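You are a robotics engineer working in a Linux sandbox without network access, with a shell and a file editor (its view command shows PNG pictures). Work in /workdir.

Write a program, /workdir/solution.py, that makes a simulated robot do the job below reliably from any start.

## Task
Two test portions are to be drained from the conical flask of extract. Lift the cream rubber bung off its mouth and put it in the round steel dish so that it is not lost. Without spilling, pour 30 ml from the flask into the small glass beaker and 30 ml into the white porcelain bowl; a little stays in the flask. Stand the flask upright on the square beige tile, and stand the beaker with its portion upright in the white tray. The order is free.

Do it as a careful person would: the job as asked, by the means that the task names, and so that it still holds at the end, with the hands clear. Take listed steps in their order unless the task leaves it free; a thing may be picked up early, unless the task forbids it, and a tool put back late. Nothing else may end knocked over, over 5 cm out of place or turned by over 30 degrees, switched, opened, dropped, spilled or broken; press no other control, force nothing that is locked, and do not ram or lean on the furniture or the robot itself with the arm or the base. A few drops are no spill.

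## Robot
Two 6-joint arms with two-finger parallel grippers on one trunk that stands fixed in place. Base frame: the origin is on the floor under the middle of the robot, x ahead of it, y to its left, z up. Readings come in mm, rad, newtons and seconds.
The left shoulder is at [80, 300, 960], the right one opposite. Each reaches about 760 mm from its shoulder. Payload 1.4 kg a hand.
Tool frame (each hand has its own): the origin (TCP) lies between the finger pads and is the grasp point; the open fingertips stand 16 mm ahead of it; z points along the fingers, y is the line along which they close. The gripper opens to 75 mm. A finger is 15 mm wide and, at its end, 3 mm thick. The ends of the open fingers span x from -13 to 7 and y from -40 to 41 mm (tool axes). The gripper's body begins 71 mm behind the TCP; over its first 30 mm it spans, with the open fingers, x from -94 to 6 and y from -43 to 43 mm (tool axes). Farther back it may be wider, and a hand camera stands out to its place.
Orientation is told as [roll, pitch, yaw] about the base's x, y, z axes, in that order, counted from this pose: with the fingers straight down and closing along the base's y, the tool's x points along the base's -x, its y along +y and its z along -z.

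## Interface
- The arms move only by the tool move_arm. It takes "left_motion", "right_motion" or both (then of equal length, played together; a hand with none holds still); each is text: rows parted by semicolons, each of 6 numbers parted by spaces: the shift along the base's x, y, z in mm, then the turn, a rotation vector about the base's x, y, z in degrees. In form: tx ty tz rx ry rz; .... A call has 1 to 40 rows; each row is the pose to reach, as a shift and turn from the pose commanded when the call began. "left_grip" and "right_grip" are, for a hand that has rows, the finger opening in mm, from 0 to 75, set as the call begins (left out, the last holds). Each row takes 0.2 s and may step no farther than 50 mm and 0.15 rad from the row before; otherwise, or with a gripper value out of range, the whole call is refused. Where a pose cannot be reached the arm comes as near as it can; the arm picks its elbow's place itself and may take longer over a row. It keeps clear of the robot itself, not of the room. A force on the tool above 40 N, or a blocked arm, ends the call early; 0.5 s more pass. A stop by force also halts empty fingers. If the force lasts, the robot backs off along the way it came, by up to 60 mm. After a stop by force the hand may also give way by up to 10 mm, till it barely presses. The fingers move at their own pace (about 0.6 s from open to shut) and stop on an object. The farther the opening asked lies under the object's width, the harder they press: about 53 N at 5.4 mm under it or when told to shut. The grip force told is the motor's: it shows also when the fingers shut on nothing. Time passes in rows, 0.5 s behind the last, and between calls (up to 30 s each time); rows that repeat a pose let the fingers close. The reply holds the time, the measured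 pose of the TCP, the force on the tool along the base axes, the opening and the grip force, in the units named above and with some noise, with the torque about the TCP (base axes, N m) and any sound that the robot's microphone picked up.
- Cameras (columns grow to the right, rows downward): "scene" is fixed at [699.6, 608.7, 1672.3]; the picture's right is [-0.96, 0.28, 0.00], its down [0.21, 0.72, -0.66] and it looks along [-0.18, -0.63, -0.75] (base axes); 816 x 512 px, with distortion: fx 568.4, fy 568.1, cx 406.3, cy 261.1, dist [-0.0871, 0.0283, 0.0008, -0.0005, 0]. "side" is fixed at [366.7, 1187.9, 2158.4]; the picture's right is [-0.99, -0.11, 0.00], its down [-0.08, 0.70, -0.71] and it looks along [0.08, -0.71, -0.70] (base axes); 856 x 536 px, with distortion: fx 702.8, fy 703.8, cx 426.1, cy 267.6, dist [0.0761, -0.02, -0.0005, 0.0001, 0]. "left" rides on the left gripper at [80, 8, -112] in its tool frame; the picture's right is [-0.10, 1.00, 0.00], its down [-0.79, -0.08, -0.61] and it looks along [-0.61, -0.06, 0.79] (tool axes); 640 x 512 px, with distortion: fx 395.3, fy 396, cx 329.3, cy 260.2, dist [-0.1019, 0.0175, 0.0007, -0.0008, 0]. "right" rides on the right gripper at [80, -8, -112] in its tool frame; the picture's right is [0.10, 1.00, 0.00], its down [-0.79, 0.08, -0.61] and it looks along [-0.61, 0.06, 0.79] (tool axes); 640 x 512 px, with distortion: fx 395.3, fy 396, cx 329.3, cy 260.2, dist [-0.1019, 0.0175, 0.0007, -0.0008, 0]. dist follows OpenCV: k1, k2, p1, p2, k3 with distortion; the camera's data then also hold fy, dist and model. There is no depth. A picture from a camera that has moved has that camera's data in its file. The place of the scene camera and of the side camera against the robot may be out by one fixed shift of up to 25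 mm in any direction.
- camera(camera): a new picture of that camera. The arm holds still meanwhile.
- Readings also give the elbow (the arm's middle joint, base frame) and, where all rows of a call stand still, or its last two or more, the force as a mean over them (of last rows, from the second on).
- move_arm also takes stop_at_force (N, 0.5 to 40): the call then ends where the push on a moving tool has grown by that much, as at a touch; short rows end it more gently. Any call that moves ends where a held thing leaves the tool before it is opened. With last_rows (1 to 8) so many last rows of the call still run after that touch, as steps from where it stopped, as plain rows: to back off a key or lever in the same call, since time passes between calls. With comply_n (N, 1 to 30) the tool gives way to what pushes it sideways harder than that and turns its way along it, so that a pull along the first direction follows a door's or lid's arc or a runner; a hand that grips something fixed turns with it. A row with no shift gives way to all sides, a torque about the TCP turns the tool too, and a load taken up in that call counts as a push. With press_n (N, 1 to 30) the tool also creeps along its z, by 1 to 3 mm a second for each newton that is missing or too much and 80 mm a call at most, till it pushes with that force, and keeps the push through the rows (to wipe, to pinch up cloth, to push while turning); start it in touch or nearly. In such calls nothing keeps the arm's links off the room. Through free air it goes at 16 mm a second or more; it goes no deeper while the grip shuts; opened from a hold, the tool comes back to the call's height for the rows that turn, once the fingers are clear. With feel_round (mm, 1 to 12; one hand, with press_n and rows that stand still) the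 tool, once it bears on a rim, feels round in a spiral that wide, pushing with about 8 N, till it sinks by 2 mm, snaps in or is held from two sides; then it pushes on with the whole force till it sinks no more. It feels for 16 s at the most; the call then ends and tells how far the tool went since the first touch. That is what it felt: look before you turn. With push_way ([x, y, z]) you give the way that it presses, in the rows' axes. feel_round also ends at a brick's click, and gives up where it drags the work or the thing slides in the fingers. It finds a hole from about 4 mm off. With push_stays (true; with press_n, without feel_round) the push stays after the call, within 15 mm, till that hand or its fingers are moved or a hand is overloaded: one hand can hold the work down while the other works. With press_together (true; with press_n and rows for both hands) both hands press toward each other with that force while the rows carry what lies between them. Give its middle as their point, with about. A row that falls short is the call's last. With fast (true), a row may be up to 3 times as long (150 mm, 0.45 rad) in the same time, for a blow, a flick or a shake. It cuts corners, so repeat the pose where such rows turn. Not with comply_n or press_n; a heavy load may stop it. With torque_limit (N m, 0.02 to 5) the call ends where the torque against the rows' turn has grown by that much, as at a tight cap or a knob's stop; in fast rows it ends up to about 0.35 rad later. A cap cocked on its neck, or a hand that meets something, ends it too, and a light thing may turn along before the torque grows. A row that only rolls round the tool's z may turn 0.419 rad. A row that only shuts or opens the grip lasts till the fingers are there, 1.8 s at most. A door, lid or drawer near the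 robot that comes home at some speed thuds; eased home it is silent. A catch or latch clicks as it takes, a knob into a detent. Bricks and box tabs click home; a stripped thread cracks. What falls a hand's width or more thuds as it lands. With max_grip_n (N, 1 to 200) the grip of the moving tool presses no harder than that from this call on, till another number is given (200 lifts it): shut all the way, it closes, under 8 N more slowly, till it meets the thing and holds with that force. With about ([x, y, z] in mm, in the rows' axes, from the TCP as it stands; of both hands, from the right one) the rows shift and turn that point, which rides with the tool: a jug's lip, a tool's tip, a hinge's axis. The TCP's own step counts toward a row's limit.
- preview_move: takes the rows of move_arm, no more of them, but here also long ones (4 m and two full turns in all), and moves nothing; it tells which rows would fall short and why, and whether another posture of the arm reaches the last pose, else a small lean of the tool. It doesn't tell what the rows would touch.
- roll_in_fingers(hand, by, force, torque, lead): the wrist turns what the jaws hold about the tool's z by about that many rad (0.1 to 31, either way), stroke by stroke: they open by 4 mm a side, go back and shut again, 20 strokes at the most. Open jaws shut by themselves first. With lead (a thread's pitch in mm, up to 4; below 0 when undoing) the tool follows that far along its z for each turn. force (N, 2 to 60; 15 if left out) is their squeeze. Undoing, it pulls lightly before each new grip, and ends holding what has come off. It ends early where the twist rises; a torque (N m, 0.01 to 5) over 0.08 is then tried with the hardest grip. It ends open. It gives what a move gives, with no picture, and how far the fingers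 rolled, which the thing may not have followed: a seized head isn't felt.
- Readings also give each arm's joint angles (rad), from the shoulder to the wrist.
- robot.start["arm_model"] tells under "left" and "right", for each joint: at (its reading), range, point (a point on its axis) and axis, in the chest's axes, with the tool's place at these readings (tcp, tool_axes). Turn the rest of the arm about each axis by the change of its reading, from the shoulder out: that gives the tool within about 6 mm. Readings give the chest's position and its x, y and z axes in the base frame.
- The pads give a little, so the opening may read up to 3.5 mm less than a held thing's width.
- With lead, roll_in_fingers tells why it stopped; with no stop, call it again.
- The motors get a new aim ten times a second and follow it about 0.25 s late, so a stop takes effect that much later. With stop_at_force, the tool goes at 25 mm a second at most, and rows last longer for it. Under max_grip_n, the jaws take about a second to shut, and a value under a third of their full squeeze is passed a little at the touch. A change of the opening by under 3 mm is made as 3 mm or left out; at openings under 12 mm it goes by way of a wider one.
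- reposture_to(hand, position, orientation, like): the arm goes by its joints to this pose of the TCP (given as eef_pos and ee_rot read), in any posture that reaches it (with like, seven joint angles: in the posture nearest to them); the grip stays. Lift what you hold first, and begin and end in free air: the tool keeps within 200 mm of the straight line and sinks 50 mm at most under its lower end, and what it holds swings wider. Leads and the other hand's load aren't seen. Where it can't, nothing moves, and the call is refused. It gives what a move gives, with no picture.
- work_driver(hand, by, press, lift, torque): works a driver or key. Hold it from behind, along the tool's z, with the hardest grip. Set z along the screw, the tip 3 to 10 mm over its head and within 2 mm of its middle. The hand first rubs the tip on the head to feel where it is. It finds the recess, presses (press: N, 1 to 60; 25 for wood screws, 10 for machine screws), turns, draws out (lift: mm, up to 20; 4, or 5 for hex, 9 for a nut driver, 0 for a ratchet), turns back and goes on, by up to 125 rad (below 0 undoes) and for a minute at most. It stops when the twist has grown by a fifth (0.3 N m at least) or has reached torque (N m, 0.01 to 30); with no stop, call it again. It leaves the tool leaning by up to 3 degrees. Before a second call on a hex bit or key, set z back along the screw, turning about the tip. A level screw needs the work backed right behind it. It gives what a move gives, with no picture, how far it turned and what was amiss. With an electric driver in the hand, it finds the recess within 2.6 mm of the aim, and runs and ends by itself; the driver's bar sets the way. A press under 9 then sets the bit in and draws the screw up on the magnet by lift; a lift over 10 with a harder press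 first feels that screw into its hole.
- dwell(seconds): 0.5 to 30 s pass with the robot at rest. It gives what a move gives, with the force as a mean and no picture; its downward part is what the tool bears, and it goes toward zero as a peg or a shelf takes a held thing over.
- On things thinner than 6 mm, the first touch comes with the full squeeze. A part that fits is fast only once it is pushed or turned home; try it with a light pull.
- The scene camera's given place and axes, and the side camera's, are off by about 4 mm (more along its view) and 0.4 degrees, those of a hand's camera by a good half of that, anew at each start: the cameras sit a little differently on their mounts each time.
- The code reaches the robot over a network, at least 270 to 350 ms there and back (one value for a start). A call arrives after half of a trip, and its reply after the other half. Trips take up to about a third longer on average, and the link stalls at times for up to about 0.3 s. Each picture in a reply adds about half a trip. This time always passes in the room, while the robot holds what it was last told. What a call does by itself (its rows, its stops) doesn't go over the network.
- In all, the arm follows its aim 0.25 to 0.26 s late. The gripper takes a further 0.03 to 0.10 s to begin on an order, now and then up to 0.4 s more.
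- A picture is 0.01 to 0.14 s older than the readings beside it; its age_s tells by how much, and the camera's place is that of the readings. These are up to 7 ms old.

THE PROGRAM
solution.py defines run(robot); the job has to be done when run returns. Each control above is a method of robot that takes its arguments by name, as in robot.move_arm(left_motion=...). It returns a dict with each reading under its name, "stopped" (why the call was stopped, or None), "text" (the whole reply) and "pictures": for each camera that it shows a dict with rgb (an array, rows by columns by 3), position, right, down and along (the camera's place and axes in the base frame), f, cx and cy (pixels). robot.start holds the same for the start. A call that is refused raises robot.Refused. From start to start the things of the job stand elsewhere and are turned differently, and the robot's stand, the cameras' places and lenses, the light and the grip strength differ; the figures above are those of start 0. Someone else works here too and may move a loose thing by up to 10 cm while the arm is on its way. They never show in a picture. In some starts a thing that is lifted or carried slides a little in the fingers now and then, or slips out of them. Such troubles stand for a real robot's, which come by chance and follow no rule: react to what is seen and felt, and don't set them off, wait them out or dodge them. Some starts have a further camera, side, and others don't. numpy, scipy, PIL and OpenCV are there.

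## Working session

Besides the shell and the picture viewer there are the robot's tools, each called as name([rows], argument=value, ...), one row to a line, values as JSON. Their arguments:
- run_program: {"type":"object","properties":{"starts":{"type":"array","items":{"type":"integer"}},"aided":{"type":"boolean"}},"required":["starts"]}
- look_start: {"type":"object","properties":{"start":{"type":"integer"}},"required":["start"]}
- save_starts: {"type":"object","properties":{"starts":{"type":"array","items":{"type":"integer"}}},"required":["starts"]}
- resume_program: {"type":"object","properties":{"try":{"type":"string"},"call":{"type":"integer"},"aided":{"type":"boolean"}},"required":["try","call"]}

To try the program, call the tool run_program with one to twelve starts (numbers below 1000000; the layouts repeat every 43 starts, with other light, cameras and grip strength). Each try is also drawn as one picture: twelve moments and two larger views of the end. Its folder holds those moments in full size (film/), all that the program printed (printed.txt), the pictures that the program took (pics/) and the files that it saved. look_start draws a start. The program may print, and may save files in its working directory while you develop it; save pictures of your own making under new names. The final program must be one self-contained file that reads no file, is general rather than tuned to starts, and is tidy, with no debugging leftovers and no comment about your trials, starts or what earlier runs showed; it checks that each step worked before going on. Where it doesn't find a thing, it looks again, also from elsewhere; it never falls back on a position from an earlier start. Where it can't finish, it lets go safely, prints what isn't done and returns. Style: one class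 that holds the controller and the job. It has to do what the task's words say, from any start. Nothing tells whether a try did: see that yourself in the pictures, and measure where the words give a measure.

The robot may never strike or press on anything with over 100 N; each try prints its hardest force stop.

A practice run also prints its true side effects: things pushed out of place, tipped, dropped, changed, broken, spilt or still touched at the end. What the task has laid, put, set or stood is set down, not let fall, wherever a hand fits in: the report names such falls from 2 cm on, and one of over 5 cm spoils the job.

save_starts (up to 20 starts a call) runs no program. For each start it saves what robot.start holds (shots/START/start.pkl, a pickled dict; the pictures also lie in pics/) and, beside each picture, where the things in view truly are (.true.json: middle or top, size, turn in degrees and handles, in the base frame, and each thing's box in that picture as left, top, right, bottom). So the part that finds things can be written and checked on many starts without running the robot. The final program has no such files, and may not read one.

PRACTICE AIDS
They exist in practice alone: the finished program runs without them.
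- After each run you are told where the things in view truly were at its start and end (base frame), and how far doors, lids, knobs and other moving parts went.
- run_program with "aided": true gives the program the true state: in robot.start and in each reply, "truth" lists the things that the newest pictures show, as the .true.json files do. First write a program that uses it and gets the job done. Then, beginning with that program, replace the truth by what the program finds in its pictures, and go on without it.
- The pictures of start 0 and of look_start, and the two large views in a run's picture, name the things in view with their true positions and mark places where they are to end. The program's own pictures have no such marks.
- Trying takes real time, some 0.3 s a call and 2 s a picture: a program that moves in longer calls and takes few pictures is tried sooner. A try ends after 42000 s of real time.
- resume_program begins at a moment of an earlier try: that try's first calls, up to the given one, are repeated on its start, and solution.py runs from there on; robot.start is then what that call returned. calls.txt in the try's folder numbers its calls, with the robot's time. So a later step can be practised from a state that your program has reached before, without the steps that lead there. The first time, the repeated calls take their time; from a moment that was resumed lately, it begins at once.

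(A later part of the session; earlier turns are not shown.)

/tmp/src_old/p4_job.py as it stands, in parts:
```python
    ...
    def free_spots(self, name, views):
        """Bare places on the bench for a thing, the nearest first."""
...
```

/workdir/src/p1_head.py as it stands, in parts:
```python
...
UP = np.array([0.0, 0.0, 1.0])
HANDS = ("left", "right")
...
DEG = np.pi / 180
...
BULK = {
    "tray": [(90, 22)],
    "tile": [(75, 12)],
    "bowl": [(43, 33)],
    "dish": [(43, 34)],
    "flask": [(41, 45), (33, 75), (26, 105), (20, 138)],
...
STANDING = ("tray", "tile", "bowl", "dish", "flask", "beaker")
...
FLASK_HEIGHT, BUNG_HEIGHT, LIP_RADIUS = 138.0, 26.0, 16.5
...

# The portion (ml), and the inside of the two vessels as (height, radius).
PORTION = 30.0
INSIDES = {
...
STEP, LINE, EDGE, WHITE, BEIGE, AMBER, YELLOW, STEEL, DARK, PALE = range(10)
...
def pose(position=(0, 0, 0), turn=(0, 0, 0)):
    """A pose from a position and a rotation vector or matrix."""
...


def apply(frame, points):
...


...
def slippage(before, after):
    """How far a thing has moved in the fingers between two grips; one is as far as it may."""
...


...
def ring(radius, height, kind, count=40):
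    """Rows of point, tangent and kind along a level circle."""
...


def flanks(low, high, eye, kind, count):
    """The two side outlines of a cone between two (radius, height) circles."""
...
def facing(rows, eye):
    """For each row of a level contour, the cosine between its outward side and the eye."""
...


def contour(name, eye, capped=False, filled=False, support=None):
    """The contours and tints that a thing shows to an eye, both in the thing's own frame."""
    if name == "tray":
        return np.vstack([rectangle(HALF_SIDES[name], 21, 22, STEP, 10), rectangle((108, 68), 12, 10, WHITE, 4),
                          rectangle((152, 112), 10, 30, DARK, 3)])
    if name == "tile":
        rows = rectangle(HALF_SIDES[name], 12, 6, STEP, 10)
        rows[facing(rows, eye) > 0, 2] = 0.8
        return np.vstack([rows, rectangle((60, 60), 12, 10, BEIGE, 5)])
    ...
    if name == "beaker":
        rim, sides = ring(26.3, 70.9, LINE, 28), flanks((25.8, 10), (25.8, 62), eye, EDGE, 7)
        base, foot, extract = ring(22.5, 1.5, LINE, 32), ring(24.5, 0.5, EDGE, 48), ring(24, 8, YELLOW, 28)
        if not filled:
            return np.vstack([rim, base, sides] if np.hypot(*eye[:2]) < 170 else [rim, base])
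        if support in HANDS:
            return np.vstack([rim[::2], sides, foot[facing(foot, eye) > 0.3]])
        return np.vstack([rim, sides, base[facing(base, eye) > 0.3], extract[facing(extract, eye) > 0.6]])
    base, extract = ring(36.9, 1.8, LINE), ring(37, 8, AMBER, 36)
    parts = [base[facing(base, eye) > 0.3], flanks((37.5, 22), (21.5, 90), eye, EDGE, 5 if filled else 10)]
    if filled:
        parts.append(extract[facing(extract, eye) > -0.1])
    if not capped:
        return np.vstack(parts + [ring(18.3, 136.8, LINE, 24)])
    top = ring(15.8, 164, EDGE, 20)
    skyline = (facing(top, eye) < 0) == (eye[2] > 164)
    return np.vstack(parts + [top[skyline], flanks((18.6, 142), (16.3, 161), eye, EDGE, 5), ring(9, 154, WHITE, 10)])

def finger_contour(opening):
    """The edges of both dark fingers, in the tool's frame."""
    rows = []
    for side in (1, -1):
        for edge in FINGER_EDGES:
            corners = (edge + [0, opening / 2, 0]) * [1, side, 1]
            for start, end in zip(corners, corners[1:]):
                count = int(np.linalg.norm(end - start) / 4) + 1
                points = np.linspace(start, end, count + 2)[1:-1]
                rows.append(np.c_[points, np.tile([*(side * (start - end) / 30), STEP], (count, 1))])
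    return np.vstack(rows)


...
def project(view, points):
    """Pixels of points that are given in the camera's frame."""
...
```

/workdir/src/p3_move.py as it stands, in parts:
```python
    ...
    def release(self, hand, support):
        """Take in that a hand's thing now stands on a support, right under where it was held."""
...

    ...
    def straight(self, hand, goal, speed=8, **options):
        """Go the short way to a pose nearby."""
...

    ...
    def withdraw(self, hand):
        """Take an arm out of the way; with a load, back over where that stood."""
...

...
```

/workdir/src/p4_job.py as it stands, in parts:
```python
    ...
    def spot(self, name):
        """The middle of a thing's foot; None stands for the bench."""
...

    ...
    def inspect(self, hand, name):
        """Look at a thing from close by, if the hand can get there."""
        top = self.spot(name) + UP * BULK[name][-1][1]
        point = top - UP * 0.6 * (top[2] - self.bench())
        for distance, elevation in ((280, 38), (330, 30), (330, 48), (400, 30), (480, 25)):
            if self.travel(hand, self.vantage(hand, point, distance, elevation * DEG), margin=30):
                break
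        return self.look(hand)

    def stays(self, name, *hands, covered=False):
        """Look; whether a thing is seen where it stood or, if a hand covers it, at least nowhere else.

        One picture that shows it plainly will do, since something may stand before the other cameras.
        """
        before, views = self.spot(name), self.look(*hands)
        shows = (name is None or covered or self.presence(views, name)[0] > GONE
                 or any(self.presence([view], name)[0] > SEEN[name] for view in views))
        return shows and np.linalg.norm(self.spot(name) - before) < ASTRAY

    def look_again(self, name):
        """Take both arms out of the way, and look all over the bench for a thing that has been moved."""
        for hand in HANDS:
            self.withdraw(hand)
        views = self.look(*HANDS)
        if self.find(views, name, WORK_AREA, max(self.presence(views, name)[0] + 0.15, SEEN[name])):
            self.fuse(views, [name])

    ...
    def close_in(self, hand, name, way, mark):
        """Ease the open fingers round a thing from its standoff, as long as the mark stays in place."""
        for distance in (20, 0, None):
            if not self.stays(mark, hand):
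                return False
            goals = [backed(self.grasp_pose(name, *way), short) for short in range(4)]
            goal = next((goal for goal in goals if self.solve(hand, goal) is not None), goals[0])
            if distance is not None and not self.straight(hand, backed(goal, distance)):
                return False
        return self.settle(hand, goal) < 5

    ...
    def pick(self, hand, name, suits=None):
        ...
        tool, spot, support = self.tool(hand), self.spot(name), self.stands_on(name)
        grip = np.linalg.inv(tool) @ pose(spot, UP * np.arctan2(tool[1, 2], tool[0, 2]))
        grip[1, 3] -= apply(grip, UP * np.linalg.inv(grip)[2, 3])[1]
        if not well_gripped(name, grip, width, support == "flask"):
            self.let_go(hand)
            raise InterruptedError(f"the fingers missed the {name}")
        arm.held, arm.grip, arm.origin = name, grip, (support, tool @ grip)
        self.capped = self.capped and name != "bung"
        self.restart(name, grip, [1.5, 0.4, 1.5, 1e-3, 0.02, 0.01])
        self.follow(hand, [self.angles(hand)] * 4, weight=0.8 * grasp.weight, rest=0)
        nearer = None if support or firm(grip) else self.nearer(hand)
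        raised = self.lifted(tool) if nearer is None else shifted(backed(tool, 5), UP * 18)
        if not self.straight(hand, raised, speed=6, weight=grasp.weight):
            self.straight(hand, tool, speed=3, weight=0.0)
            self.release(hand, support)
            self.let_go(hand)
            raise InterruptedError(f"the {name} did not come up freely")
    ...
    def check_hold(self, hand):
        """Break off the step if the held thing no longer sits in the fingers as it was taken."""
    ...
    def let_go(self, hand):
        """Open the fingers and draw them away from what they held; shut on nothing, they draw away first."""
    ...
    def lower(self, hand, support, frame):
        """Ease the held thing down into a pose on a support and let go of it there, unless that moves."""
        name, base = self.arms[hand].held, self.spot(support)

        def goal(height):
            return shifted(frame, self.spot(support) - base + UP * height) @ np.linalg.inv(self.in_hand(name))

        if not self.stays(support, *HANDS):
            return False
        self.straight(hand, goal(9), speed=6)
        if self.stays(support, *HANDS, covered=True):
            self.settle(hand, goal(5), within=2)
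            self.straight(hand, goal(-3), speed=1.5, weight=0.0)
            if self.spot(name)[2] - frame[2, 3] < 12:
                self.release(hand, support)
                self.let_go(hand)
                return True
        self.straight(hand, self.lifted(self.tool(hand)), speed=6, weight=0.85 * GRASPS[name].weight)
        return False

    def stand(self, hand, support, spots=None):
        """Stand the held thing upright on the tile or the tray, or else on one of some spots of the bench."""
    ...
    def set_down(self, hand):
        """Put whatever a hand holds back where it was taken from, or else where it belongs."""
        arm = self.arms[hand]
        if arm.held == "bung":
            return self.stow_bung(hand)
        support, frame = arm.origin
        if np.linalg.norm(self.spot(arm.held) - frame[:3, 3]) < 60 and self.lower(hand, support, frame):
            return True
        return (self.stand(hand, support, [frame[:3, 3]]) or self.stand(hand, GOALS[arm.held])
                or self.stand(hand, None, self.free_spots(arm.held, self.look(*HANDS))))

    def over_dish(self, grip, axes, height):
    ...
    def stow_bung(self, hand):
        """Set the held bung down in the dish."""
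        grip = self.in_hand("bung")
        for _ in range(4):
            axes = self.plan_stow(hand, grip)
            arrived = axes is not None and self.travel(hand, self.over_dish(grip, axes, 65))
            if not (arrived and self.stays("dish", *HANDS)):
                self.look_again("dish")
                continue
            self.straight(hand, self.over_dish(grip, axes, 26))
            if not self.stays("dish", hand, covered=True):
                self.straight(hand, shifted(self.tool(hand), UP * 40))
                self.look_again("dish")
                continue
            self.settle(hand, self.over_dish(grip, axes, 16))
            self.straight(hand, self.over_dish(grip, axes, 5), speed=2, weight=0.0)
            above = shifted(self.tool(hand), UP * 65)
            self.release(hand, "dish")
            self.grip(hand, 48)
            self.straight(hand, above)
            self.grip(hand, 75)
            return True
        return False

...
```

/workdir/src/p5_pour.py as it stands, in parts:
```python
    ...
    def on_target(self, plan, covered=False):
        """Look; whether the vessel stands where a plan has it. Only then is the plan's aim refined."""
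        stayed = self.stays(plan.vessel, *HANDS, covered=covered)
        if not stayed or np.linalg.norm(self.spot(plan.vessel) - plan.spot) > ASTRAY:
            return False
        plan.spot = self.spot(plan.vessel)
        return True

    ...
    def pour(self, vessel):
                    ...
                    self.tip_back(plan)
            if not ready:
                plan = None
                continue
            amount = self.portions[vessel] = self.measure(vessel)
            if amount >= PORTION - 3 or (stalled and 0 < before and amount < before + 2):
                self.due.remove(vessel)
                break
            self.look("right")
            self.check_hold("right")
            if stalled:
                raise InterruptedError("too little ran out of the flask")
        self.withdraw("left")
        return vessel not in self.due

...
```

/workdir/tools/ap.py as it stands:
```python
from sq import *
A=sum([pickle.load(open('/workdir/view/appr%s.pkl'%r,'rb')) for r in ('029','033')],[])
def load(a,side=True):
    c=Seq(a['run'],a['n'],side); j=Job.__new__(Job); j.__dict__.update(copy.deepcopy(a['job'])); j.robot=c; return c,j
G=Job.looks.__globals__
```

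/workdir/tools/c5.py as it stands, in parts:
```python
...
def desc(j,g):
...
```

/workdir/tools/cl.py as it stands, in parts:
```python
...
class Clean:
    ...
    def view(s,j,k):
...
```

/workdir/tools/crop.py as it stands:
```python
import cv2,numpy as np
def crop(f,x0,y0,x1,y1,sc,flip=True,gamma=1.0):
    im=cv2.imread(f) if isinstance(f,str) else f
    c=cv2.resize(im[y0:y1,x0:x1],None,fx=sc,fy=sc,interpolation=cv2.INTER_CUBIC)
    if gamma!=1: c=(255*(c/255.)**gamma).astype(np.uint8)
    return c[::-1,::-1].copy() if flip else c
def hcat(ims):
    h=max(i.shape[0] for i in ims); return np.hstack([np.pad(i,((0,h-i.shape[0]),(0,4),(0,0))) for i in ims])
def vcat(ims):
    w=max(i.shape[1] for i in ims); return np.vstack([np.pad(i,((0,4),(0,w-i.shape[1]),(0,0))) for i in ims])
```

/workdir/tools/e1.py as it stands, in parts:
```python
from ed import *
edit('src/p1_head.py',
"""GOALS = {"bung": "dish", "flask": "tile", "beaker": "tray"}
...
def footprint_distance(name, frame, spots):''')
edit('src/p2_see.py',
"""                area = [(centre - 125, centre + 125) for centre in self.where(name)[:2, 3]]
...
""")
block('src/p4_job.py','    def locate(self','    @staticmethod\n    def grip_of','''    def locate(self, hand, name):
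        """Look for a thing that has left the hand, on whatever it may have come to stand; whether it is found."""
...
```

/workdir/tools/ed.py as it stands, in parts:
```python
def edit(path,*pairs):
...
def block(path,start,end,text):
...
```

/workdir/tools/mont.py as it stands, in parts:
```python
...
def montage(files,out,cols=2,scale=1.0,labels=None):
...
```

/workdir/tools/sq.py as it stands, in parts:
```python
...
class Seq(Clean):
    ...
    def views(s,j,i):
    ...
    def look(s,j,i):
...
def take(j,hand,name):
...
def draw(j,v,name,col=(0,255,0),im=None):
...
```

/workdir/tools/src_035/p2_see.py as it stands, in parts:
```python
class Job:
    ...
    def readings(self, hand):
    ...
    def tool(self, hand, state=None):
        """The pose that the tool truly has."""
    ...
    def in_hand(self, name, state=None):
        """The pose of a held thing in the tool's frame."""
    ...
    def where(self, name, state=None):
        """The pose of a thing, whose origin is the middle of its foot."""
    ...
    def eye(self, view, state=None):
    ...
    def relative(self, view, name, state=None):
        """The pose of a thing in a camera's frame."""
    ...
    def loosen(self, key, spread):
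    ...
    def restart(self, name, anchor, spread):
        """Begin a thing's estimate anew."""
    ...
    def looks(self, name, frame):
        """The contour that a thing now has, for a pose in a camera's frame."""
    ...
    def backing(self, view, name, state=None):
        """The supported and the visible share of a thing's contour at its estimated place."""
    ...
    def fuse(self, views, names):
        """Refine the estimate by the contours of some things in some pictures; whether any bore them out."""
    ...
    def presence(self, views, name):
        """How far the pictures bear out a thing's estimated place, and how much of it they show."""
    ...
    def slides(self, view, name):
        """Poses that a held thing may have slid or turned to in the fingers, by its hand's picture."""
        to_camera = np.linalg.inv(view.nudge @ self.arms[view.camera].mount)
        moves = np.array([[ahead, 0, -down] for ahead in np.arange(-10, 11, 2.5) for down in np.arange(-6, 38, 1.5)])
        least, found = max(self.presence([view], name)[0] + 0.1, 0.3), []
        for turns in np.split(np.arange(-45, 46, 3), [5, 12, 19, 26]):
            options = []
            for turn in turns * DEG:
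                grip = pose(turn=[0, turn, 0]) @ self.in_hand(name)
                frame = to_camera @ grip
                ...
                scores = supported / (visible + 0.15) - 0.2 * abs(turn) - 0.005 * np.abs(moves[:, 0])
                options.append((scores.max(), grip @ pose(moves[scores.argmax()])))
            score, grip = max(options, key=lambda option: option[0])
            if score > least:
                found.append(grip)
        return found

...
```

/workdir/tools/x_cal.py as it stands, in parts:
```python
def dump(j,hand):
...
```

View /workdir/view/a.png

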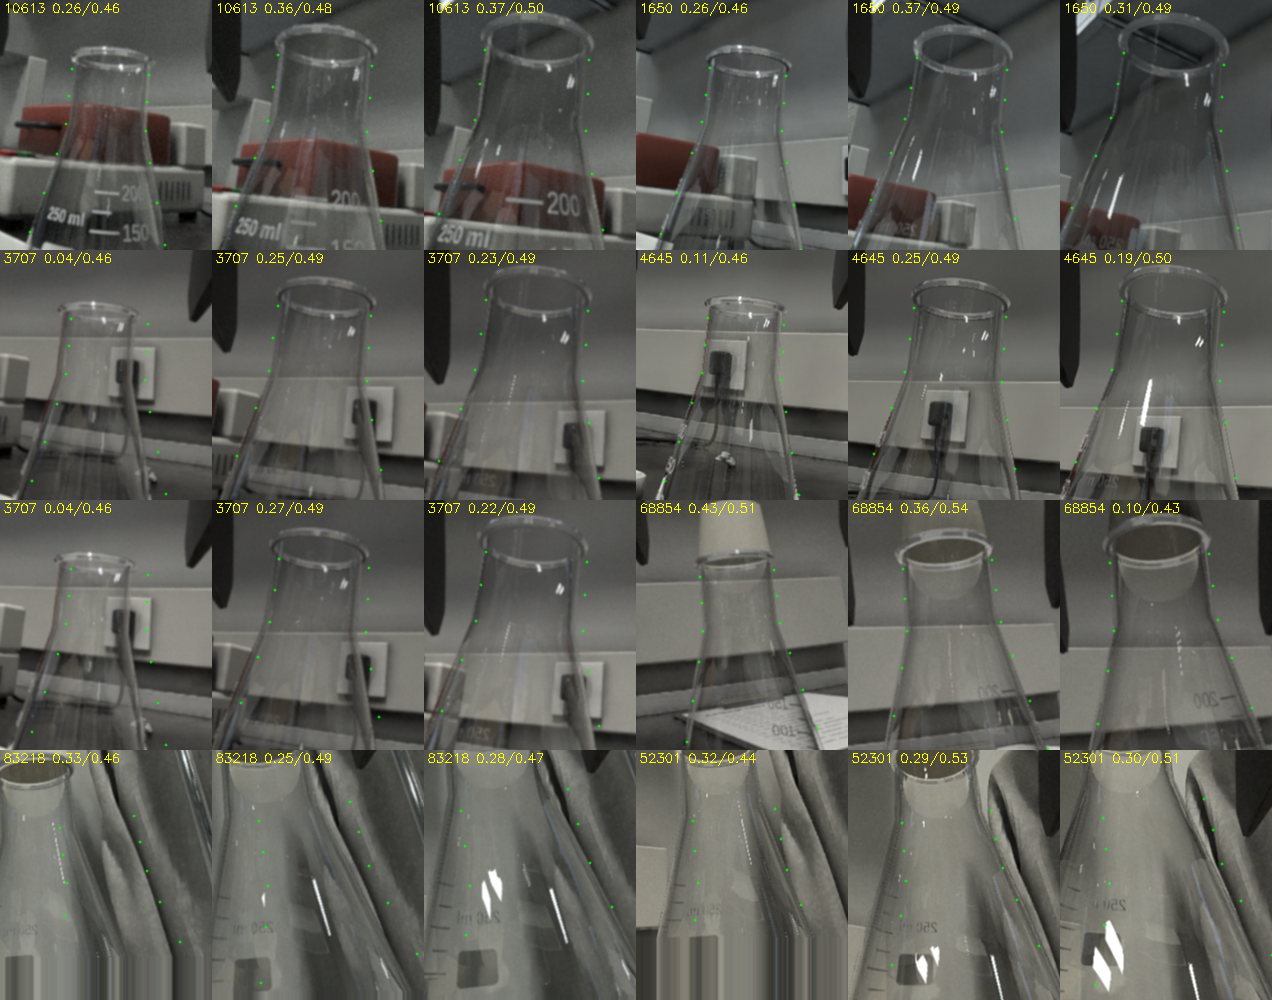

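```bash
cd /workdir/tools && export OMP_NUM_THREADS=1 OPENBLAS_NUM_THREADS=1 && cat > vr.py <<'EOF'
from ap import *
old=G['contour']
def variant(k):
    def f(name,eye,capped=False,filled=False,support=None):
        dist=np.hypot(*eye[:2])
        if name!='flask' or k==0 or dist>215 or eye[2]>200: return old(name,eye,capped,filled,support)
        base,extract,lip=ring(36.9,1.8,LINE),ring(37,8,AMBER,36),ring(18.3,136.8,LINE,24)
        parts=[base[facing(base,eye)>.3],flanks((37.5,22),(21.5,90),eye,EDGE,10)]
        if filled and k!=3: parts.append(extract[facing(extract,eye)>-.1])
        if k!=2: parts.append(flanks((17.2,106),(17.2,130),eye,EDGE,4))
        if not capped: return np.vstack(parts+[lip])
        top=ring(15.8,164,EDGE,20); sky=(facing(top,eye)<0)==(eye[2]>164)
        parts+=[lip[(facing(lip,eye)>0)|(eye[2]<137)],top[sky],flanks((18.6,142),(16.3,161),eye,EDGE,5)]
        if dist>170 and k!=3: parts.append(ring(9,154,WHITE,10))
        return np.vstack(parts)
    return f
EOF
cat > h50.py <<'EOF'
from vr import *
part=int(sys.argv[1]); OUT={}
for ia,a in list(enumerate(A))[part::2]:
    c,j=load(a); hand=a['hand']; seq=[]
    for i in (a['i']+2,a['i']+4,a['i']+6):
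        q0=j.readings(hand); v=c.view(j,c.looks[i][-1]); seq.append((v,j.reply[hand+'_joint angles'].copy(),np.linalg.norm(j.readings(hand)-q0)))
    for k in range(4):
        G['contour']=variant(k)
        for seed in range(2):
            _,j=load(a); rng=np.random.default_rng(seed+ia*10); R=[]
            for m,(v,q,d) in enumerate(seq):
                j.reply[hand+'_joint angles']=q; j.loosen(hand+' joints',.3*DEG*np.sqrt(d)); j.loosen(hand,np.array([1,1,1,0,0,0])*np.sqrt(d)); j.loosen('flask',[.5,.5,0,0,0,0])
                if seed and not m: j.state[j.slot[hand+' joints']]+=rng.normal(size=6)*.3*DEG*np.sqrt(d)
                j.fuse([v],set(STANDING)-j.unsure)
                R.append([*apply(np.linalg.inv(j.tool(hand))@j.where('flask'),UP*137),*j.backing(v,'flask')])
            OUT[ia,k,seed]=np.array(R)
pickle.dump(OUT,open('/workdir/view/var%d.pkl'%part,'wb'))
EOF
time (python h50.py 0 & python h50.py 1; wait)
cat > h51.py <<'EOF'
from ap import *
O={**pickle.load(open('/workdir/view/var0.pkl','rb')),**pickle.load(open('/workdir/view/var1.pkl','rb'))}
np.set_printoptions(suppress=True,linewidth=200,precision=2)
for kind in (('bung',True),('flask',True),('flask',False)):
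    I=[i for i,a in enumerate(A) if (a['name'],a['capped'])==kind and 'flask' not in a['job']['unsure']]; print(kind,len(I))
    for k in range(4):
        P=np.array([O[i,k,s][:,3]/(O[i,k,s][:,4]+.15) for i in I for s in range(2)])
        E=np.array([np.linalg.norm(O[i,k,s][:,:3]-np.median([O[i,kk,ss][:,:3] for kk in range(4) for ss in range(2)],0),axis=1) for i in I for s in range(2)])
        print(' v',k,'presence med',np.median(P,0),'p5',np.percentile(P,5,0),'off>3:',(E>3).sum(0),'off>7:',(E>7).sum(0),sorted({A[I[x//2]]['n'] for x in np.where(E[:,2]>5)[0]}))
EOF
python h51.py
```

```text
('bung', True) 50
 v 0 presence med [0.39 0.24 0.01] p5 [ 0.31 -0.1  -0.16] off>3: [32 30 38] off>7: [12  9 14] [1650, 3707, 9412, 12928, 13519, 14815, 20583, 24494, 27276, 43849, 52301, 63843, 68796, 72551, 88352]
 v 1 presence med [0.36 0.35 0.32] p5 [0.2  0.12 0.21] off>3: [13 11  7] off>7: [4 5 2] [38793, 68854]
 v 2 presence med [0.34 0.34 0.32] p5 [0.12 0.06 0.11] off>3: [23 21 10] off>7: [14 10  3] [12928, 13519, 43764, 52301, 72551, 80285]
 v 3 presence med [0.33 0.38 0.34] p5 [0.08 0.15 0.24] off>3: [17 10  8] off>7: [9 3 2] [27804, 38793, 59867, 68854]
('flask', True) 11
 v 0 presence med [0.62 0.52 0.35] p5 [0.4  0.38 0.02] off>3: [11 10 14] off>7: [7 3 2] [1650, 12928, 65978, 83218, 88352]
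 v 1 presence med [0.37 0.38 0.37] p5 [0.24 0.25 0.29] off>3: [3 4 2] off>7: [1 2 1] [83218]
 v 2 presence med [0.38 0.38 0.43] p5 [0.26 0.24 0.29] off>3: [2 4 2] off>7: [0 0 0] []
 v 3 presence med [0.35 0.39 0.38] p5 [0.09 0.27 0.29] off>3: [4 3 3] off>7: [3 2 1] [83218]
('flask', False) 57
 v 0 presence med [0.18 0.38 0.38] p5 [0.   0.06 0.09] off>3: [29 13 12] off>7: [5 3 3] [5523, 63843]
 v 1 presence med [0.27 0.38 0.38] p5 [0.11 0.2  0.22] off>3: [23 11 14] off>7: [4 3 3] [63843, 65978, 71134]
 v 2 presence med [0.25 0.41 0.42] p5 [0.06 0.08 0.2 ] off>3: [24 14 15] off>7: [4 2 2] [63843]
 v 3 presence med [0.3  0.41 0.41] p5 [0.09 0.23 0.22] off>3: [19  7 13] off>7: [2 3 3] [63843]
real	1m34.668s
user	3m3.371s
sys	0m1.070s
```

```bash
cd /workdir/tools && export OMP_NUM_THREADS=1 OPENBLAS_NUM_THREADS=1 && sed -i 's/j.loosen(c+. joints.,0.5\*DEG/j.loosen(c+" joints",0.35*DEG/' cl.py && cat > h52.py <<'EOF'
from vr import *
part=int(sys.argv[1]); OUT={}
for ia,a in list(enumerate(A))[part::2]:
    if 'flask' in a['job']['unsure']: continue
    c,j=load(a); hand=a['hand']; seq=[]
    for i in (a['i']+2,a['i']+4,a['i']+6):
        q0=j.readings(hand); V=c.views(j,i); seq.append((V,j.reply[hand+'_joint angles'].copy(),np.linalg.norm(j.readings(hand)-q0)))
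    for k in (0,1,3):
        G['contour']=variant(k)
        for side in (1,0):
            _,j=load(a); R=[]
            for m,(V,q,d) in enumerate(seq):
                j.reply[hand+'_joint angles']=q; j.loosen(hand+' joints',.3*DEG*np.sqrt(d)); j.loosen(hand,np.array([1,1,1,0,0,0])*np.sqrt(d))
                D={v.camera:v for v in V if side or v.camera!='side'}; j.fixed=[x for x in D if x not in HANDS]; j.take_view=lambda x:D[x]
                W=j.look(hand); v=W[-1]
                R.append([*apply(np.linalg.inv(j.tool(hand))@j.where('flask'),UP*137),*j.backing(v,'flask'),j.presence(W,'flask')[0]])
            OUT[ia,k,side]=np.array(R),j.relative(v,'flask')
pickle.dump(OUT,open('/workdir/view/var%d.pkl'%part,'wb'))
EOF
time (python h52.py 0 & python h52.py 1; wait)
cat > h53.py <<'EOF'
from ap import *
O={**pickle.load(open('/workdir/view/var0.pkl','rb')),**pickle.load(open('/workdir/view/var1.pkl','rb'))}
KS=sorted({k for _,k,_ in O})
np.set_printoptions(suppress=True,linewidth=200,precision=2); bad=[]
for kind in (('bung',True),('flask',True),('flask',False)):
    I=[i for i,a in enumerate(A) if (a['name'],a['capped'])==kind and (i,0,0) in O]; print(kind,len(I))
    M={i:np.median([O[i,kk,ss][0][:,:3] for kk in KS for ss in range(2)],0) for i in I}
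    for k in KS:
      for s in (1,0):
        P=np.array([O[i,k,s][0][:,5] for i in I]); E=np.array([np.linalg.norm(O[i,k,s][0][:,:3]-M[i],axis=1) for i in I])
        print(' v',k,'side',s,'pooled med',np.median(P,0),'min',P.min(0),'off>3:',(E>3).sum(0),'off>7:',(E>7).sum(0),sorted({A[I[x]]['n'] for x in np.where(E[:,2]>5)[0]}))
        bad+=[(E[x,2],I[x]) for x in range(len(I))]
ims=[];labs=[];seen=set()
for e,i in sorted(bad,reverse=True):
    if i in seen or len(seen)>=18: continue
    seen.add(i); a=A[i]; c,j=load(a); v=c.view(j,c.looks[a['i']+6][-1]); im=v.rgb[...,::-1].copy()
    for (k,s),col in (((0,1),(0,0,255)),((KS[1],0),(255,128,0)),((KS[1],1),(0,255,0))):
        px=project(v,apply(O[i,k,s][1],ring(18.3,136.8,0,16)[:,:3]))
        for p in px: cv2.circle(im,(int(round(p[0])),int(round(p[1]))),2,col,-1)
    ims.append(cv2.getRectSubPix(im,(212,230),tuple(map(float,px.mean(0).round())))[::-1,::-1].copy()); labs.append('%d %s %.0f'%(a['n'],a['name'],e))
montage(ims,'/workdir/view/a.png',6,1,labs)
EOF
python h53.py
```

```text
('bung', True) 50
 v 0 side 1 pooled med [0.72 0.62 0.53] min [0.54 0.28 0.24] off>3: [17 12 17] off>7: [6 4 6] [3707, 9412, 12928, 13192, 13519, 63843, 68796, 71134, 88352]
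 v 0 side 0 pooled med [0.63 0.56 0.4 ] min [0.37 0.07 0.02] off>3: [16 12 15] off>7: [5 2 2] [3707, 12928, 13519, 14815, 43849, 68796, 72713, 88352]
 v 1 side 1 pooled med [0.7  0.67 0.62] min [0.51 0.47 0.43] off>3: [8 7 2] off>7: [2 0 0] []
 v 1 side 0 pooled med [0.61 0.58 0.54] min [0.31 0.3  0.28] off>3: [6 8 1] off>7: [1 1 0] []
 v 3 side 1 pooled med [0.67 0.67 0.61] min [0.5  0.46 0.43] off>3: [10  4  2] off>7: [1 2 1] [59867]
 v 3 side 0 pooled med [0.58 0.58 0.54] min [0.27 0.28 0.28] off>3: [9 7 3] off>7: [0 0 0] [59867]
('flask', True) 11
 v 0 side 1 pooled med [0.74 0.69 0.65] min [0.48 0.62 0.49] off>3: [3 3 3] off>7: [1 1 2] [52301, 65978, 83218]
 v 0 side 0 pooled med [0.72 0.65 0.53] min [0.44 0.51 0.44] off>3: [5 5 7] off>7: [1 2 2] [1650, 52301, 65978, 83218]
 v 1 side 1 pooled med [0.67 0.65 0.64] min [0.46 0.52 0.51] off>3: [0 1 1] off>7: [0 1 0] [83218]
 v 1 side 0 pooled med [0.57 0.57 0.59] min [0.41 0.36 0.39] off>3: [1 1 0] off>7: [0 0 0] []
 v 3 side 1 pooled med [0.66 0.64 0.63] min [0.44 0.52 0.53] off>3: [0 1 1] off>7: [0 0 0] [83218]
 v 3 side 0 pooled med [0.55 0.57 0.58] min [0.39 0.35 0.38] off>3: [1 1 1] off>7: [0 1 0] []
('flask', False) 57
 v 0 side 1 pooled med [0.63 0.67 0.67] min [0.22 0.35 0.31] off>3: [15  9  8] off>7: [3 1 0] []
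 v 0 side 0 pooled med [0.53 0.59 0.6 ] min [0.09 0.16 0.23] off>3: [13  7  6] off>7: [1 1 0] []
 v 1 side 1 pooled med [0.64 0.67 0.66] min [0.29 0.36 0.36] off>3: [9 5 2] off>7: [1 2 0] []
 v 1 side 0 pooled med [0.56 0.58 0.6 ] min [0.26 0.29 0.22] off>3: [7 2 3] off>7: [2 0 1] [63843]
 v 3 side 1 pooled med [0.63 0.66 0.65] min [0.32 0.38 0.37] off>3: [8 4 3] off>7: [1 1 0] [65978]
 v 3 side 0 pooled med [0.56 0.56 0.59] min [0.28 0.31 0.22] off>3: [13  4  5] off>7: [2 0 1] [63843]
real	6m12.326s
user	12m8.322s
sys	0m2.121s
```

View /workdir/view/a.png

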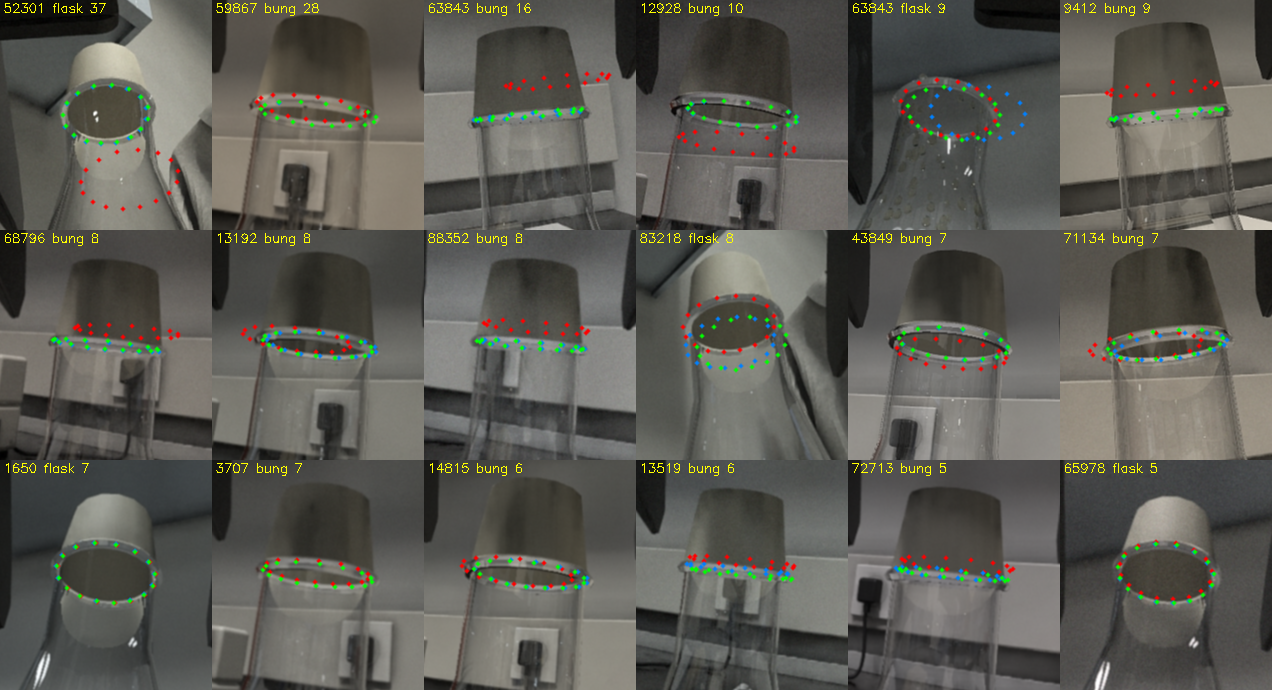

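```bash
cd /workdir/tools && export OMP_NUM_THREADS=1 OPENBLAS_NUM_THREADS=1 && cp -r ../src src_037 && python - <<'EOF'
from ed import *
block('src/p1_head.py','    base, extract = ring(36.9, 1.8, LINE), ring(37, 8, AMBER, 36)','\n\ndef finger_contour','''    return flask_contour(eye, capped, filled, support in HANDS)
''')
edit('src/p1_head.py','def contour(name, eye,','''def flask_contour(eye, capped, filled, held):
    """From near by, the flask shows its neck and lip too; from nearer still, the hand's shadow darkens the bung."""
    distance = np.linalg.norm(eye - UP * FLASK_HEIGHT)
    near, shaded = distance < 215, distance < 180
    base, extract = ring(36.9, 1.8, LINE), ring(37, 8, AMBER, 36)
    lip, top = ring(18.3, 136.8, LINE, 24), ring(15.8, 164, EDGE, 20)
    parts = [base[facing(base, eye) > 0.3], flanks((37.5, 22), (21.5, 90), eye, EDGE, 5 if filled and not near else 10)]
    if filled:
        parts.append(extract[facing(extract, eye) > -0.1])
    if near and not held:
        parts.append(flanks((17.2, 106), (17.2, 130), eye, EDGE, 4))
    if not capped:
        return np.vstack(parts + [lip])
    parts += [top[(facing(top, eye) < 0) == (eye[2] > 164)], flanks((18.6, 142), (16.3, 161), eye, EDGE, 5)]
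    if near:
        parts.append(lip[(facing(lip, eye) > 0) | (eye[2] < FLASK_HEIGHT)])
    if not shaded:
        parts.append(ring(9, 154, WHITE, 10))
    return np.vstack(parts)


def contour(name, eye,''')
edit('src/p2_see.py','''                options.append((scores.max(), grip @ pose(moves[scores.argmax()])))
''','''                fingertips = apply(np.linalg.inv(grip), UP * 14) - moves
                scores[fingertips[:, 2] > BULK[name][-1][1]] = -1
                options.append((scores.max(), grip @ pose(moves[scores.argmax()])))
''')
edit('src/p4_job.py',
'def stays(self, name, *hands, covered=False):','def stays(self, name, covered=False):',
'self.spot(name), self.look(*hands)','self.spot(name), self.look(*HANDS)',
'self.stays(mark, hand)','self.stays(mark)',
'self.stays(support, *HANDS):','self.stays(support):',
'self.stays(support, *HANDS, covered=True)','self.stays(support, covered=True)',
'self.stays("dish", *HANDS)','self.stays("dish")',
'self.stays("dish", hand, covered=True)','self.stays("dish", covered=True)',
'''        self.look(hand)
        self.check_hold(hand)
''','''        self.look(*HANDS)
        self.check_hold(hand)
''',
'''                or self.stand(hand, None, self.free_spots(arm.held, self.look(*HANDS))))
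''','''                or self.stand(hand, None, self.free_spots(arm.held, self.look(*HANDS))) or self.retrace(hand))

    def retrace(self, hand):
        """The last resort: put the held thing back just as it was taken, however it now seems to sit."""
        arm = self.arms[hand]
        name, (support, frame) = arm.held, arm.origin
        goal = frame @ np.linalg.inv(arm.grip)
        self.restart(name, arm.grip, GRIP_SPREAD)
        if not self.withdraw(hand):
            return False
        self.straight(hand, goal, speed=3, weight=0.0)
        self.release(hand, support)
        self.unsure.add(name)
        self.let_go(hand)
        return True
''',
'self.restart(name, grip, [1.5, 0.4, 1.5, 1e-3, 0.02, 0.01])','self.restart(name, grip, GRIP_SPREAD)')
edit('src/p5_pour.py','self.stays(plan.vessel, *HANDS, covered=covered)','self.stays(plan.vessel, covered)',
'''            self.look("right")
''','''            self.look(*HANDS)
''')
edit('src/p1_head.py','''
# The portion (ml), and the inside''','''# How uncertain a thing's pose in the fingers is when it has just been taken.
GRIP_SPREAD = (1.5, 0.4, 1.5, 1e-3, 0.02, 0.01)

# The portion (ml), and the inside''')
EOF
awk 'length>120{print FILENAME": "FNR}' ../src/*.py; cat c5.py h35.py; sed -n 146,168p ../src/p3_move.py; sed -n 20,45p mock.py
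```

```text
from cl import *
import copy
def setup(n,k0,k1,ends):
    R=Clean('021',n); j=R.job(); j.capped=False; j.portions={'beaker':30,'bowl':30}; j.support['flask']='tile'; j.put('flask',j.spot('tile'),0,5)
    V=[R.view(j,k) for k in range(k0-len(j.fixed),k0+1)]
    for v in V: j.fuse([v],['tray','tile','bowl','dish'])
    j.find(V[:-1],'beaker',around(j.tool('left')[:3,3],40),.2)
    for _ in range(2):
        for v in V: j.fuse([v],['beaker'])
    tool=j.tool('left'); grip=np.linalg.inv(tool)@pose(j.spot('beaker'),UP*np.arctan2(tool[1,2],tool[0,2])); grip[1,3]-=apply(grip,UP*np.linalg.inv(grip)[2,3])[1]
    a=j.arms['left']; a.held='beaker'; a.grip=grip; j.restart('beaker',grip,[1.5,.4,1.5,1e-3,.02,.01]); j.reply['left_grip_width']=53
    return R,j,[R.view(j,k) for k in range(k1-len(j.fixed),k1+1)]
def desc(j,g):
    c=gap(np.linalg.inv(g),np.linalg.inv(j.arms['left'].grip)); return '%s %.0f'%(c[:3].round(),c[4]/DEG)
if __name__=='__main__':
  ims=[]
  for n,k0,k1 in ((42,197,203),(40,293,302),(17827,416,422)):
    R,j,V=setup(n,k0,k1,0); v=V[-1]; print(n,np.linalg.inv(j.arms['left'].grip)[:3,3].round(1),[round(j.presence([x],'beaker')[0],2) for x in V])
    st=(j.state,j.covariance,j.anchor['beaker'])
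    for g in [None]+j.slides(v,'beaker'):
        j.state,j.covariance,j.anchor['beaker']=(p.copy() for p in st)
        if g is not None: j.restart('beaker',g,[3,.5,2,.01,.05,.015])
        j.fuse([v],['beaker']); j.fuse(V[:-1],['beaker']); print('  ',g is not None and desc(j,g),'->',desc(j,j.in_hand('beaker')),round(j.presence(V,'beaker')[0],2),[round(j.presence([x],'beaker')[0],2) for x in V])
        if n==42:
            im=cv2.resize(v.rgb[...,::-1],None,fx=1.5,fy=1.5)
            for p in project(v,j.outline(v,'beaker',j.relative(v,'beaker'))[0]): cv2.circle(im,(p*1.5).astype(int),2,(0,0,255),-1)
            ims.append(im[80:540,300:720][::-1,::-1].copy())
  montage(ims,'/workdir/view/a.png',3,1)
from cl import *
H=pickle.load(open('/workdir/view/heads.pkl','rb'))
for arg in sys.argv[1:]:
    run,n,hi=arg.split(','); c=Clean(run,int(n)); j=c.job(); head,az,ks=H[f'{run}_start{n}','beaker']; a=j.arms['right']; j.capped=False
    a.held='flask'; a.grip=j.grip_of(GRASPS['flask'].holds[int(hi)]); j.restart('flask',a.grip,[2,.5,2,.01,.05,.01])
    K=[k for k in c.file if k<=ks[1] and c.cam(k)=='right'][-5:]
    for k in K:
        v=c.view(j,k); j.follow_held([v],'flask'); g=j.in_hand('flask'); I=np.linalg.inv(g)
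        print(n,k,'tcp',I[:3,3].round(1),'dip %.1f'%(-np.arcsin(I[2,2])/DEG),'tool dip %.0f'%(-np.arcsin(j.tool('right')[2,2])/DEG),'tilt %.0f pres %.2f'%(j.tilt()/DEG,j.presence([v],'flask')[0]),[round(j.fall(SimpleNamespace(vessel='beaker',spot=np.zeros(3),heading=0,side=s*DEG,rise=0),g),1) for s in (50,60,70)])
    F=j.where('flask'); print('side %.0f'%(np.arctan2(-F[2,1],-F[2,0])/DEG))
            out = (frame[:3, 3] - base) * [1, 1, 0]
            pull = np.clip(np.linalg.norm(out) - 330, 0, pull)
            return shifted(frame, UP * max(self.bench() + height - frame[2, 3], 0) - pull * out / np.linalg.norm(out))

        for height in (0, 100, 120, 140, 190, 240, 290, 340):
            for pull in (0, 60, 130, 220):
                stops = [start, drawn_back(start, height, pull), drawn_back(goal, height, pull), goal]
                path = self.solve_all(hand, [frame for a, b in zip(stops, stops[1:]) for frame in swing(base, a, b)])
                if path is not None and self.room(hand, path, ignore) >= margin:
                    return path
        return None

    def travel(self, hand, goal, **options):
        """Go to a pose by a clear way."""
        path = self.route(hand, goal, **options)
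        return path is not None and self.run_path(hand, path)

    def grip(self, hand, opening, force=200):
        """Move the fingers while the arm keeps still; gives the opening that they stop at."""
        rows = 6 if opening == 0 else 3
        self.send(hand, [self.arms[hand].aim] * rows, **{hand + "_grip": opening}, max_grip_n=force)
        return self.opening(hand)

                for r in rows:
                    G=pose(T[:3,3]+r[:3],rotation(r[3:]*DEG)@T[:3,:3]); g=gap(G,last); last=G
                    assert np.linalg.norm(g[:3])<50 and np.linalg.norm(g[3:])<.15,g
                    s.q[h],ok=solve_arm(a,G,s.q[h]); s.t+=.2; s.p[h]=np.clip(s.p[h],s.q[h]-.9*FRICTION,s.q[h]+.9*FRICTION)
                    if not ok and np.linalg.norm(gap(G,chain(a,s.q[h])[0])[:3])>3: print('mock: short row',h,round(s.t),s.q[h].round(2))
            if h+'_grip' in k:
                s.w[h]=k[h+'_grip']
                if s.w[h]==0:
                    z=s.job.tool(h)[2,3]-BENCH; s.w[h]=31.5 if z>140 else 52 if np.linalg.norm((s.job.tool(h)[:3,3]-s.job.spot('beaker'))[:2])<20 else np.interp(z,[26,102],[74,37.5])
        s.t+=.9; return s.rep()
    def dwell(s,seconds): s.t+=seconds+.4; return s.rep()
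    def camera(s,camera): s.n+=1; s.t+=.5; return dict(stopped=None,pictures={camera:s.start['pictures'][camera]},truth=s.start['truth'])
def blind(cls,n):
    X=truth(n)
    class B(cls):
        def __init__(s,r):
            cls.__init__(s,r); m=getattr(r,"r",r); m.job=s; s._m=None
        def look(s,*h): getattr(s.robot,"r",s.robot).n+=len(h)+2; return [None]
        def presence(s,*a): return .8,2
        def gauge(s,v):
            s.out=max(getattr(s,'out',0),(s.tilt()/DEG-89.5)*5); s.got=getattr(s,'got',{}); s.got[v]=s.out-sum(x for k,x in s.got.items() if k!=v); return s.got[v]*(s.got[v]>(14 if v=='beaker' else 2))
        def bare(s,*a): return True
        def survey(s):
            for h in HANDS: assert s.travel(h,s.rest_pose(h))
            for a in X: s.put(a,X[a],X[a][2],.5); s.unsure.discard(a)
    return B
```

```bash
cd /workdir/tools && export OMP_NUM_THREADS=1 OPENBLAS_NUM_THREADS=1 && python - <<'EOF'
from ed import *
edit('src/p4_job.py','''        self.release(hand, support)
        self.unsure.add(name)
''','''        self.release(hand, support)
''','''        name, (support, frame) = arm.held, arm.origin
        goal = frame @ np.linalg.inv(arm.grip)
        self.restart(name, arm.grip, GRIP_SPREAD)
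        if not self.withdraw(hand):
            return False
        self.straight(hand, goal, speed=3, weight=0.0)
''','''        support, frame = arm.origin
        self.restart(arm.held, arm.grip, GRIP_SPREAD)
        if not self.withdraw(hand):
            return False
        self.straight(hand, frame @ np.linalg.inv(arm.grip), speed=3, weight=0.0)
''')
EOF
cat > h54.py <<'EOF'
from ap import *
part=int(sys.argv[1]); OUT=[]
for a in [a for a in A if a['name']=='flask' and 'flask' not in a['job']['unsure']][part::2]:
    out=[]
    for side in (1,0):
        c,j=load(a,side); hand=a['hand']
        for m in (2,4,6): c.look(j,a['i']+m)
        take(j,hand,'flask'); g=j.in_hand('flask'); out.append(desc(g))
        I=[i for i in range(a['end'],len(c.pat)) if c.looks[i]][:2]
        for i in I:
            V=c.look(j,i); v=[v for v in V if v.camera==hand][0]; s=slippage(g,j.in_hand('flask')); out.append('%s %.1f%s p%.2f'%(desc(j.in_hand('flask')),s,'!'*int(s>1),j.presence(V,'flask')[0]))
            if s>.75: OUT.append((draw(j,v,'flask')[100:,120:520],'%d %d s%d %.1f'%(a['n'],c.looks[i][0],side,s))); break
        out.append('|')
    print(a['run'],str(a['n']).rjust(5),'cap' if a['capped'] else '   ',c.pat[a['end']:a['end']+4],' > '.join(out),flush=True)
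pickle.dump(OUT,open('/workdir/view/held%d.pkl'%part,'wb'))
EOF
time (python h54.py 0 > /tmp/a.txt & python h54.py 1 >/tmp/b.txt; wait); cat /tmp/a.txt /tmp/b.txt | wc -l; cat /tmp/a.txt /tmp/b.txt | grep -E 'cap|!| 0\.[789] '; python c5.py | head -20; python - <<'EOF'
import pickle
from mont import montage
O=sum([pickle.load(open('/workdir/view/held%d.pkl'%p,'rb')) for p in (0,1)],[])
montage([o[0].copy() for o in O],'/workdir/view/a.png',5,.62,[o[1] for o in O])
EOF
```

```text
68
033 65978 cap R.B. h119 s8 d2 > h118 s6 d2 0.1 p0.69 > h118 s6 d2 0.1 p0.71 > | > h119 s8 d2 > h118 s6 d1 0.1 p0.65 > h118 s6 d2 0.2 p0.67 > |
029 68854 cap L.B. h109 s6 d18 > h109 s6 d19 0.1 p0.70 > h108 s6 d19 0.1 p0.66 > | > h110 s6 d18 > h111 s5 d18 0.1 p0.62 > h111 s5 d18 0.1 p0.63 > |
031 12928 cap L.B. h111 s4 d18 > h111 s3 d18 0.1 p0.54 > h110 s4 d18 0.1 p0.63 > | > h110 s5 d18 > h111 s4 d18 0.1 p0.52 > h110 s4 d18 0.1 p0.66 > |
031  1650 cap R.B. h123 s5 d2 > h119 s6 d0 0.2 p0.61 > h119 s6 d1 0.2 p0.68 > | > h123 s5 d2 > h119 s5 d-0 0.2 p0.61 > h120 s5 d1 0.2 p0.62 > |
031 43849 cap L.B. h108 s5 d18 > h109 s5 d18 0.1 p0.68 > h111 s5 d17 0.2 p0.79 > | > h108 s6 d18 > h108 s6 d17 0.1 p0.60 > h110 s6 d17 0.1 p0.80 > |
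031 83218 cap L.B. h119 s20 d3 > h119 s22 d3 0.1 p0.50 > h119 s22 d2 0.1 p0.62 > | > h115 s20 d3 > h113 s19 d4 0.2 p0.37 > h113 s19 d3 0.2 p0.61 > |
033 39253     R.B. h111 s8 d26 > h108 s9 d25 0.3 p0.71 > h108 s9 d25 0.3 p0.58 > | > h111 s8 d26 > h108 s8 d25 0.2 p0.73 > h109 s8 d19 0.7 p0.54 > |
033 88352 cap R.B. h111 s11 d10 > h106 s10 d11 0.4 p0.77 > h106 s11 d11 0.4 p0.73 > | > h112 s10 d10 > h106 s10 d11 0.4 p0.71 > h106 s10 d11 0.5 p0.64 > |
035 14815 cap L.B. h110 s7 d18 > h106 s6 d17 0.3 p0.63 > h106 s7 d17 0.2 p0.71 > | > h109 s7 d18 > h105 s7 d18 0.4 p0.48 > h106 s7 d16 0.3 p0.69 > |
035 52301 cap L.B. h89 s10 d5 > h92 s11 d4 0.2 p0.60 > h92 s11 d5 0.2 p0.68 > | > h88 s13 d5 > h89 s13 d2 0.3 p0.50 > h89 s13 d4 0.1 p0.63 > |
035 59867 cap L.B. h110 s6 d18 > h108 s5 d19 0.1 p0.67 > h108 s4 d19 0.1 p0.60 > | > h110 s5 d19 > h109 s4 d18 0.1 p0.64 > h107 s7 d16 0.3 p0.56 > |
035 68971     RB.R h115 s9 d3 > h137 s14 d2 1.7! p0.57 > | > h115 s9 d3 > h115 s9 d3 0.0 p-0.01 > h137 s14 d3 1.8! p0.60 > |
035 69133 cap L.B. h107 s1 d18 > h108 s-1 d18 0.2 p0.57 > h107 s-1 d19 0.2 p0.72 > | > h107 s1 d18 > h108 s-1 d17 0.1 p0.49 > h107 s-1 d18 0.1 p0.72 > |
035  9412     L.B. h113 s9 d18 > h112 s7 d17 0.2 p0.50 > h108 s1 d18 0.7 p0.65 > | > h109 s-1 d18 > h110 s1 d20 0.2 p0.32 > h108 s-0 d18 0.1 p0.67 > |
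42 [-0.9 -0.  45.2] [np.float64(0.0), np.float64(0.0), np.float64(0.53)]
   False -> [-1.  0.  1.] -0 0.53 [np.float64(0.0), np.float64(0.0), np.float64(0.53)]
40 [ 1.3  0.  46.7] [np.float64(0.0), np.float64(0.14), np.float64(0.36)]
   False -> [-1.  0.  0.] 0 0.38 [np.float64(0.0), np.float64(0.14), np.float64(0.36)]
   [ 2. -0. 22.] 12 -> [ 2.  0. 23.] 11 0.6 [np.float64(0.34), np.float64(0.18), np.float64(0.59)]
   [-3. -0. 19.] 3 -> [-5. -0. 20.] 1 0.62 [np.float64(0.01), np.float64(0.14), np.float64(0.61)]
   [-10.   0.  20.] -12 -> [-10.  -0.  24.] -2 0.63 [np.float64(0.45), np.float64(0.2), np.float64(0.61)]
17827 [ 0.9  0.  55. ] [np.float64(0.0), np.float64(0.0), np.float64(0.4)]
   False -> [-2. -0. -0.] 1 0.49 [np.float64(0.1), np.float64(0.0), np.float64(0.48)]
   [ 0. -0. 21.] 12 -> [-1.  0. 22.] 13 0.57 [np.float64(0.32), np.float64(0.43), np.float64(0.61)]
   [-2.  0. 21.] 9 -> [-1.  0. 22.] 13 0.57 [np.float64(0.32), np.float64(0.45), np.float64(0.61)]
real	2m34.939s
user	5m1.361s
sys	0m1.391s
```

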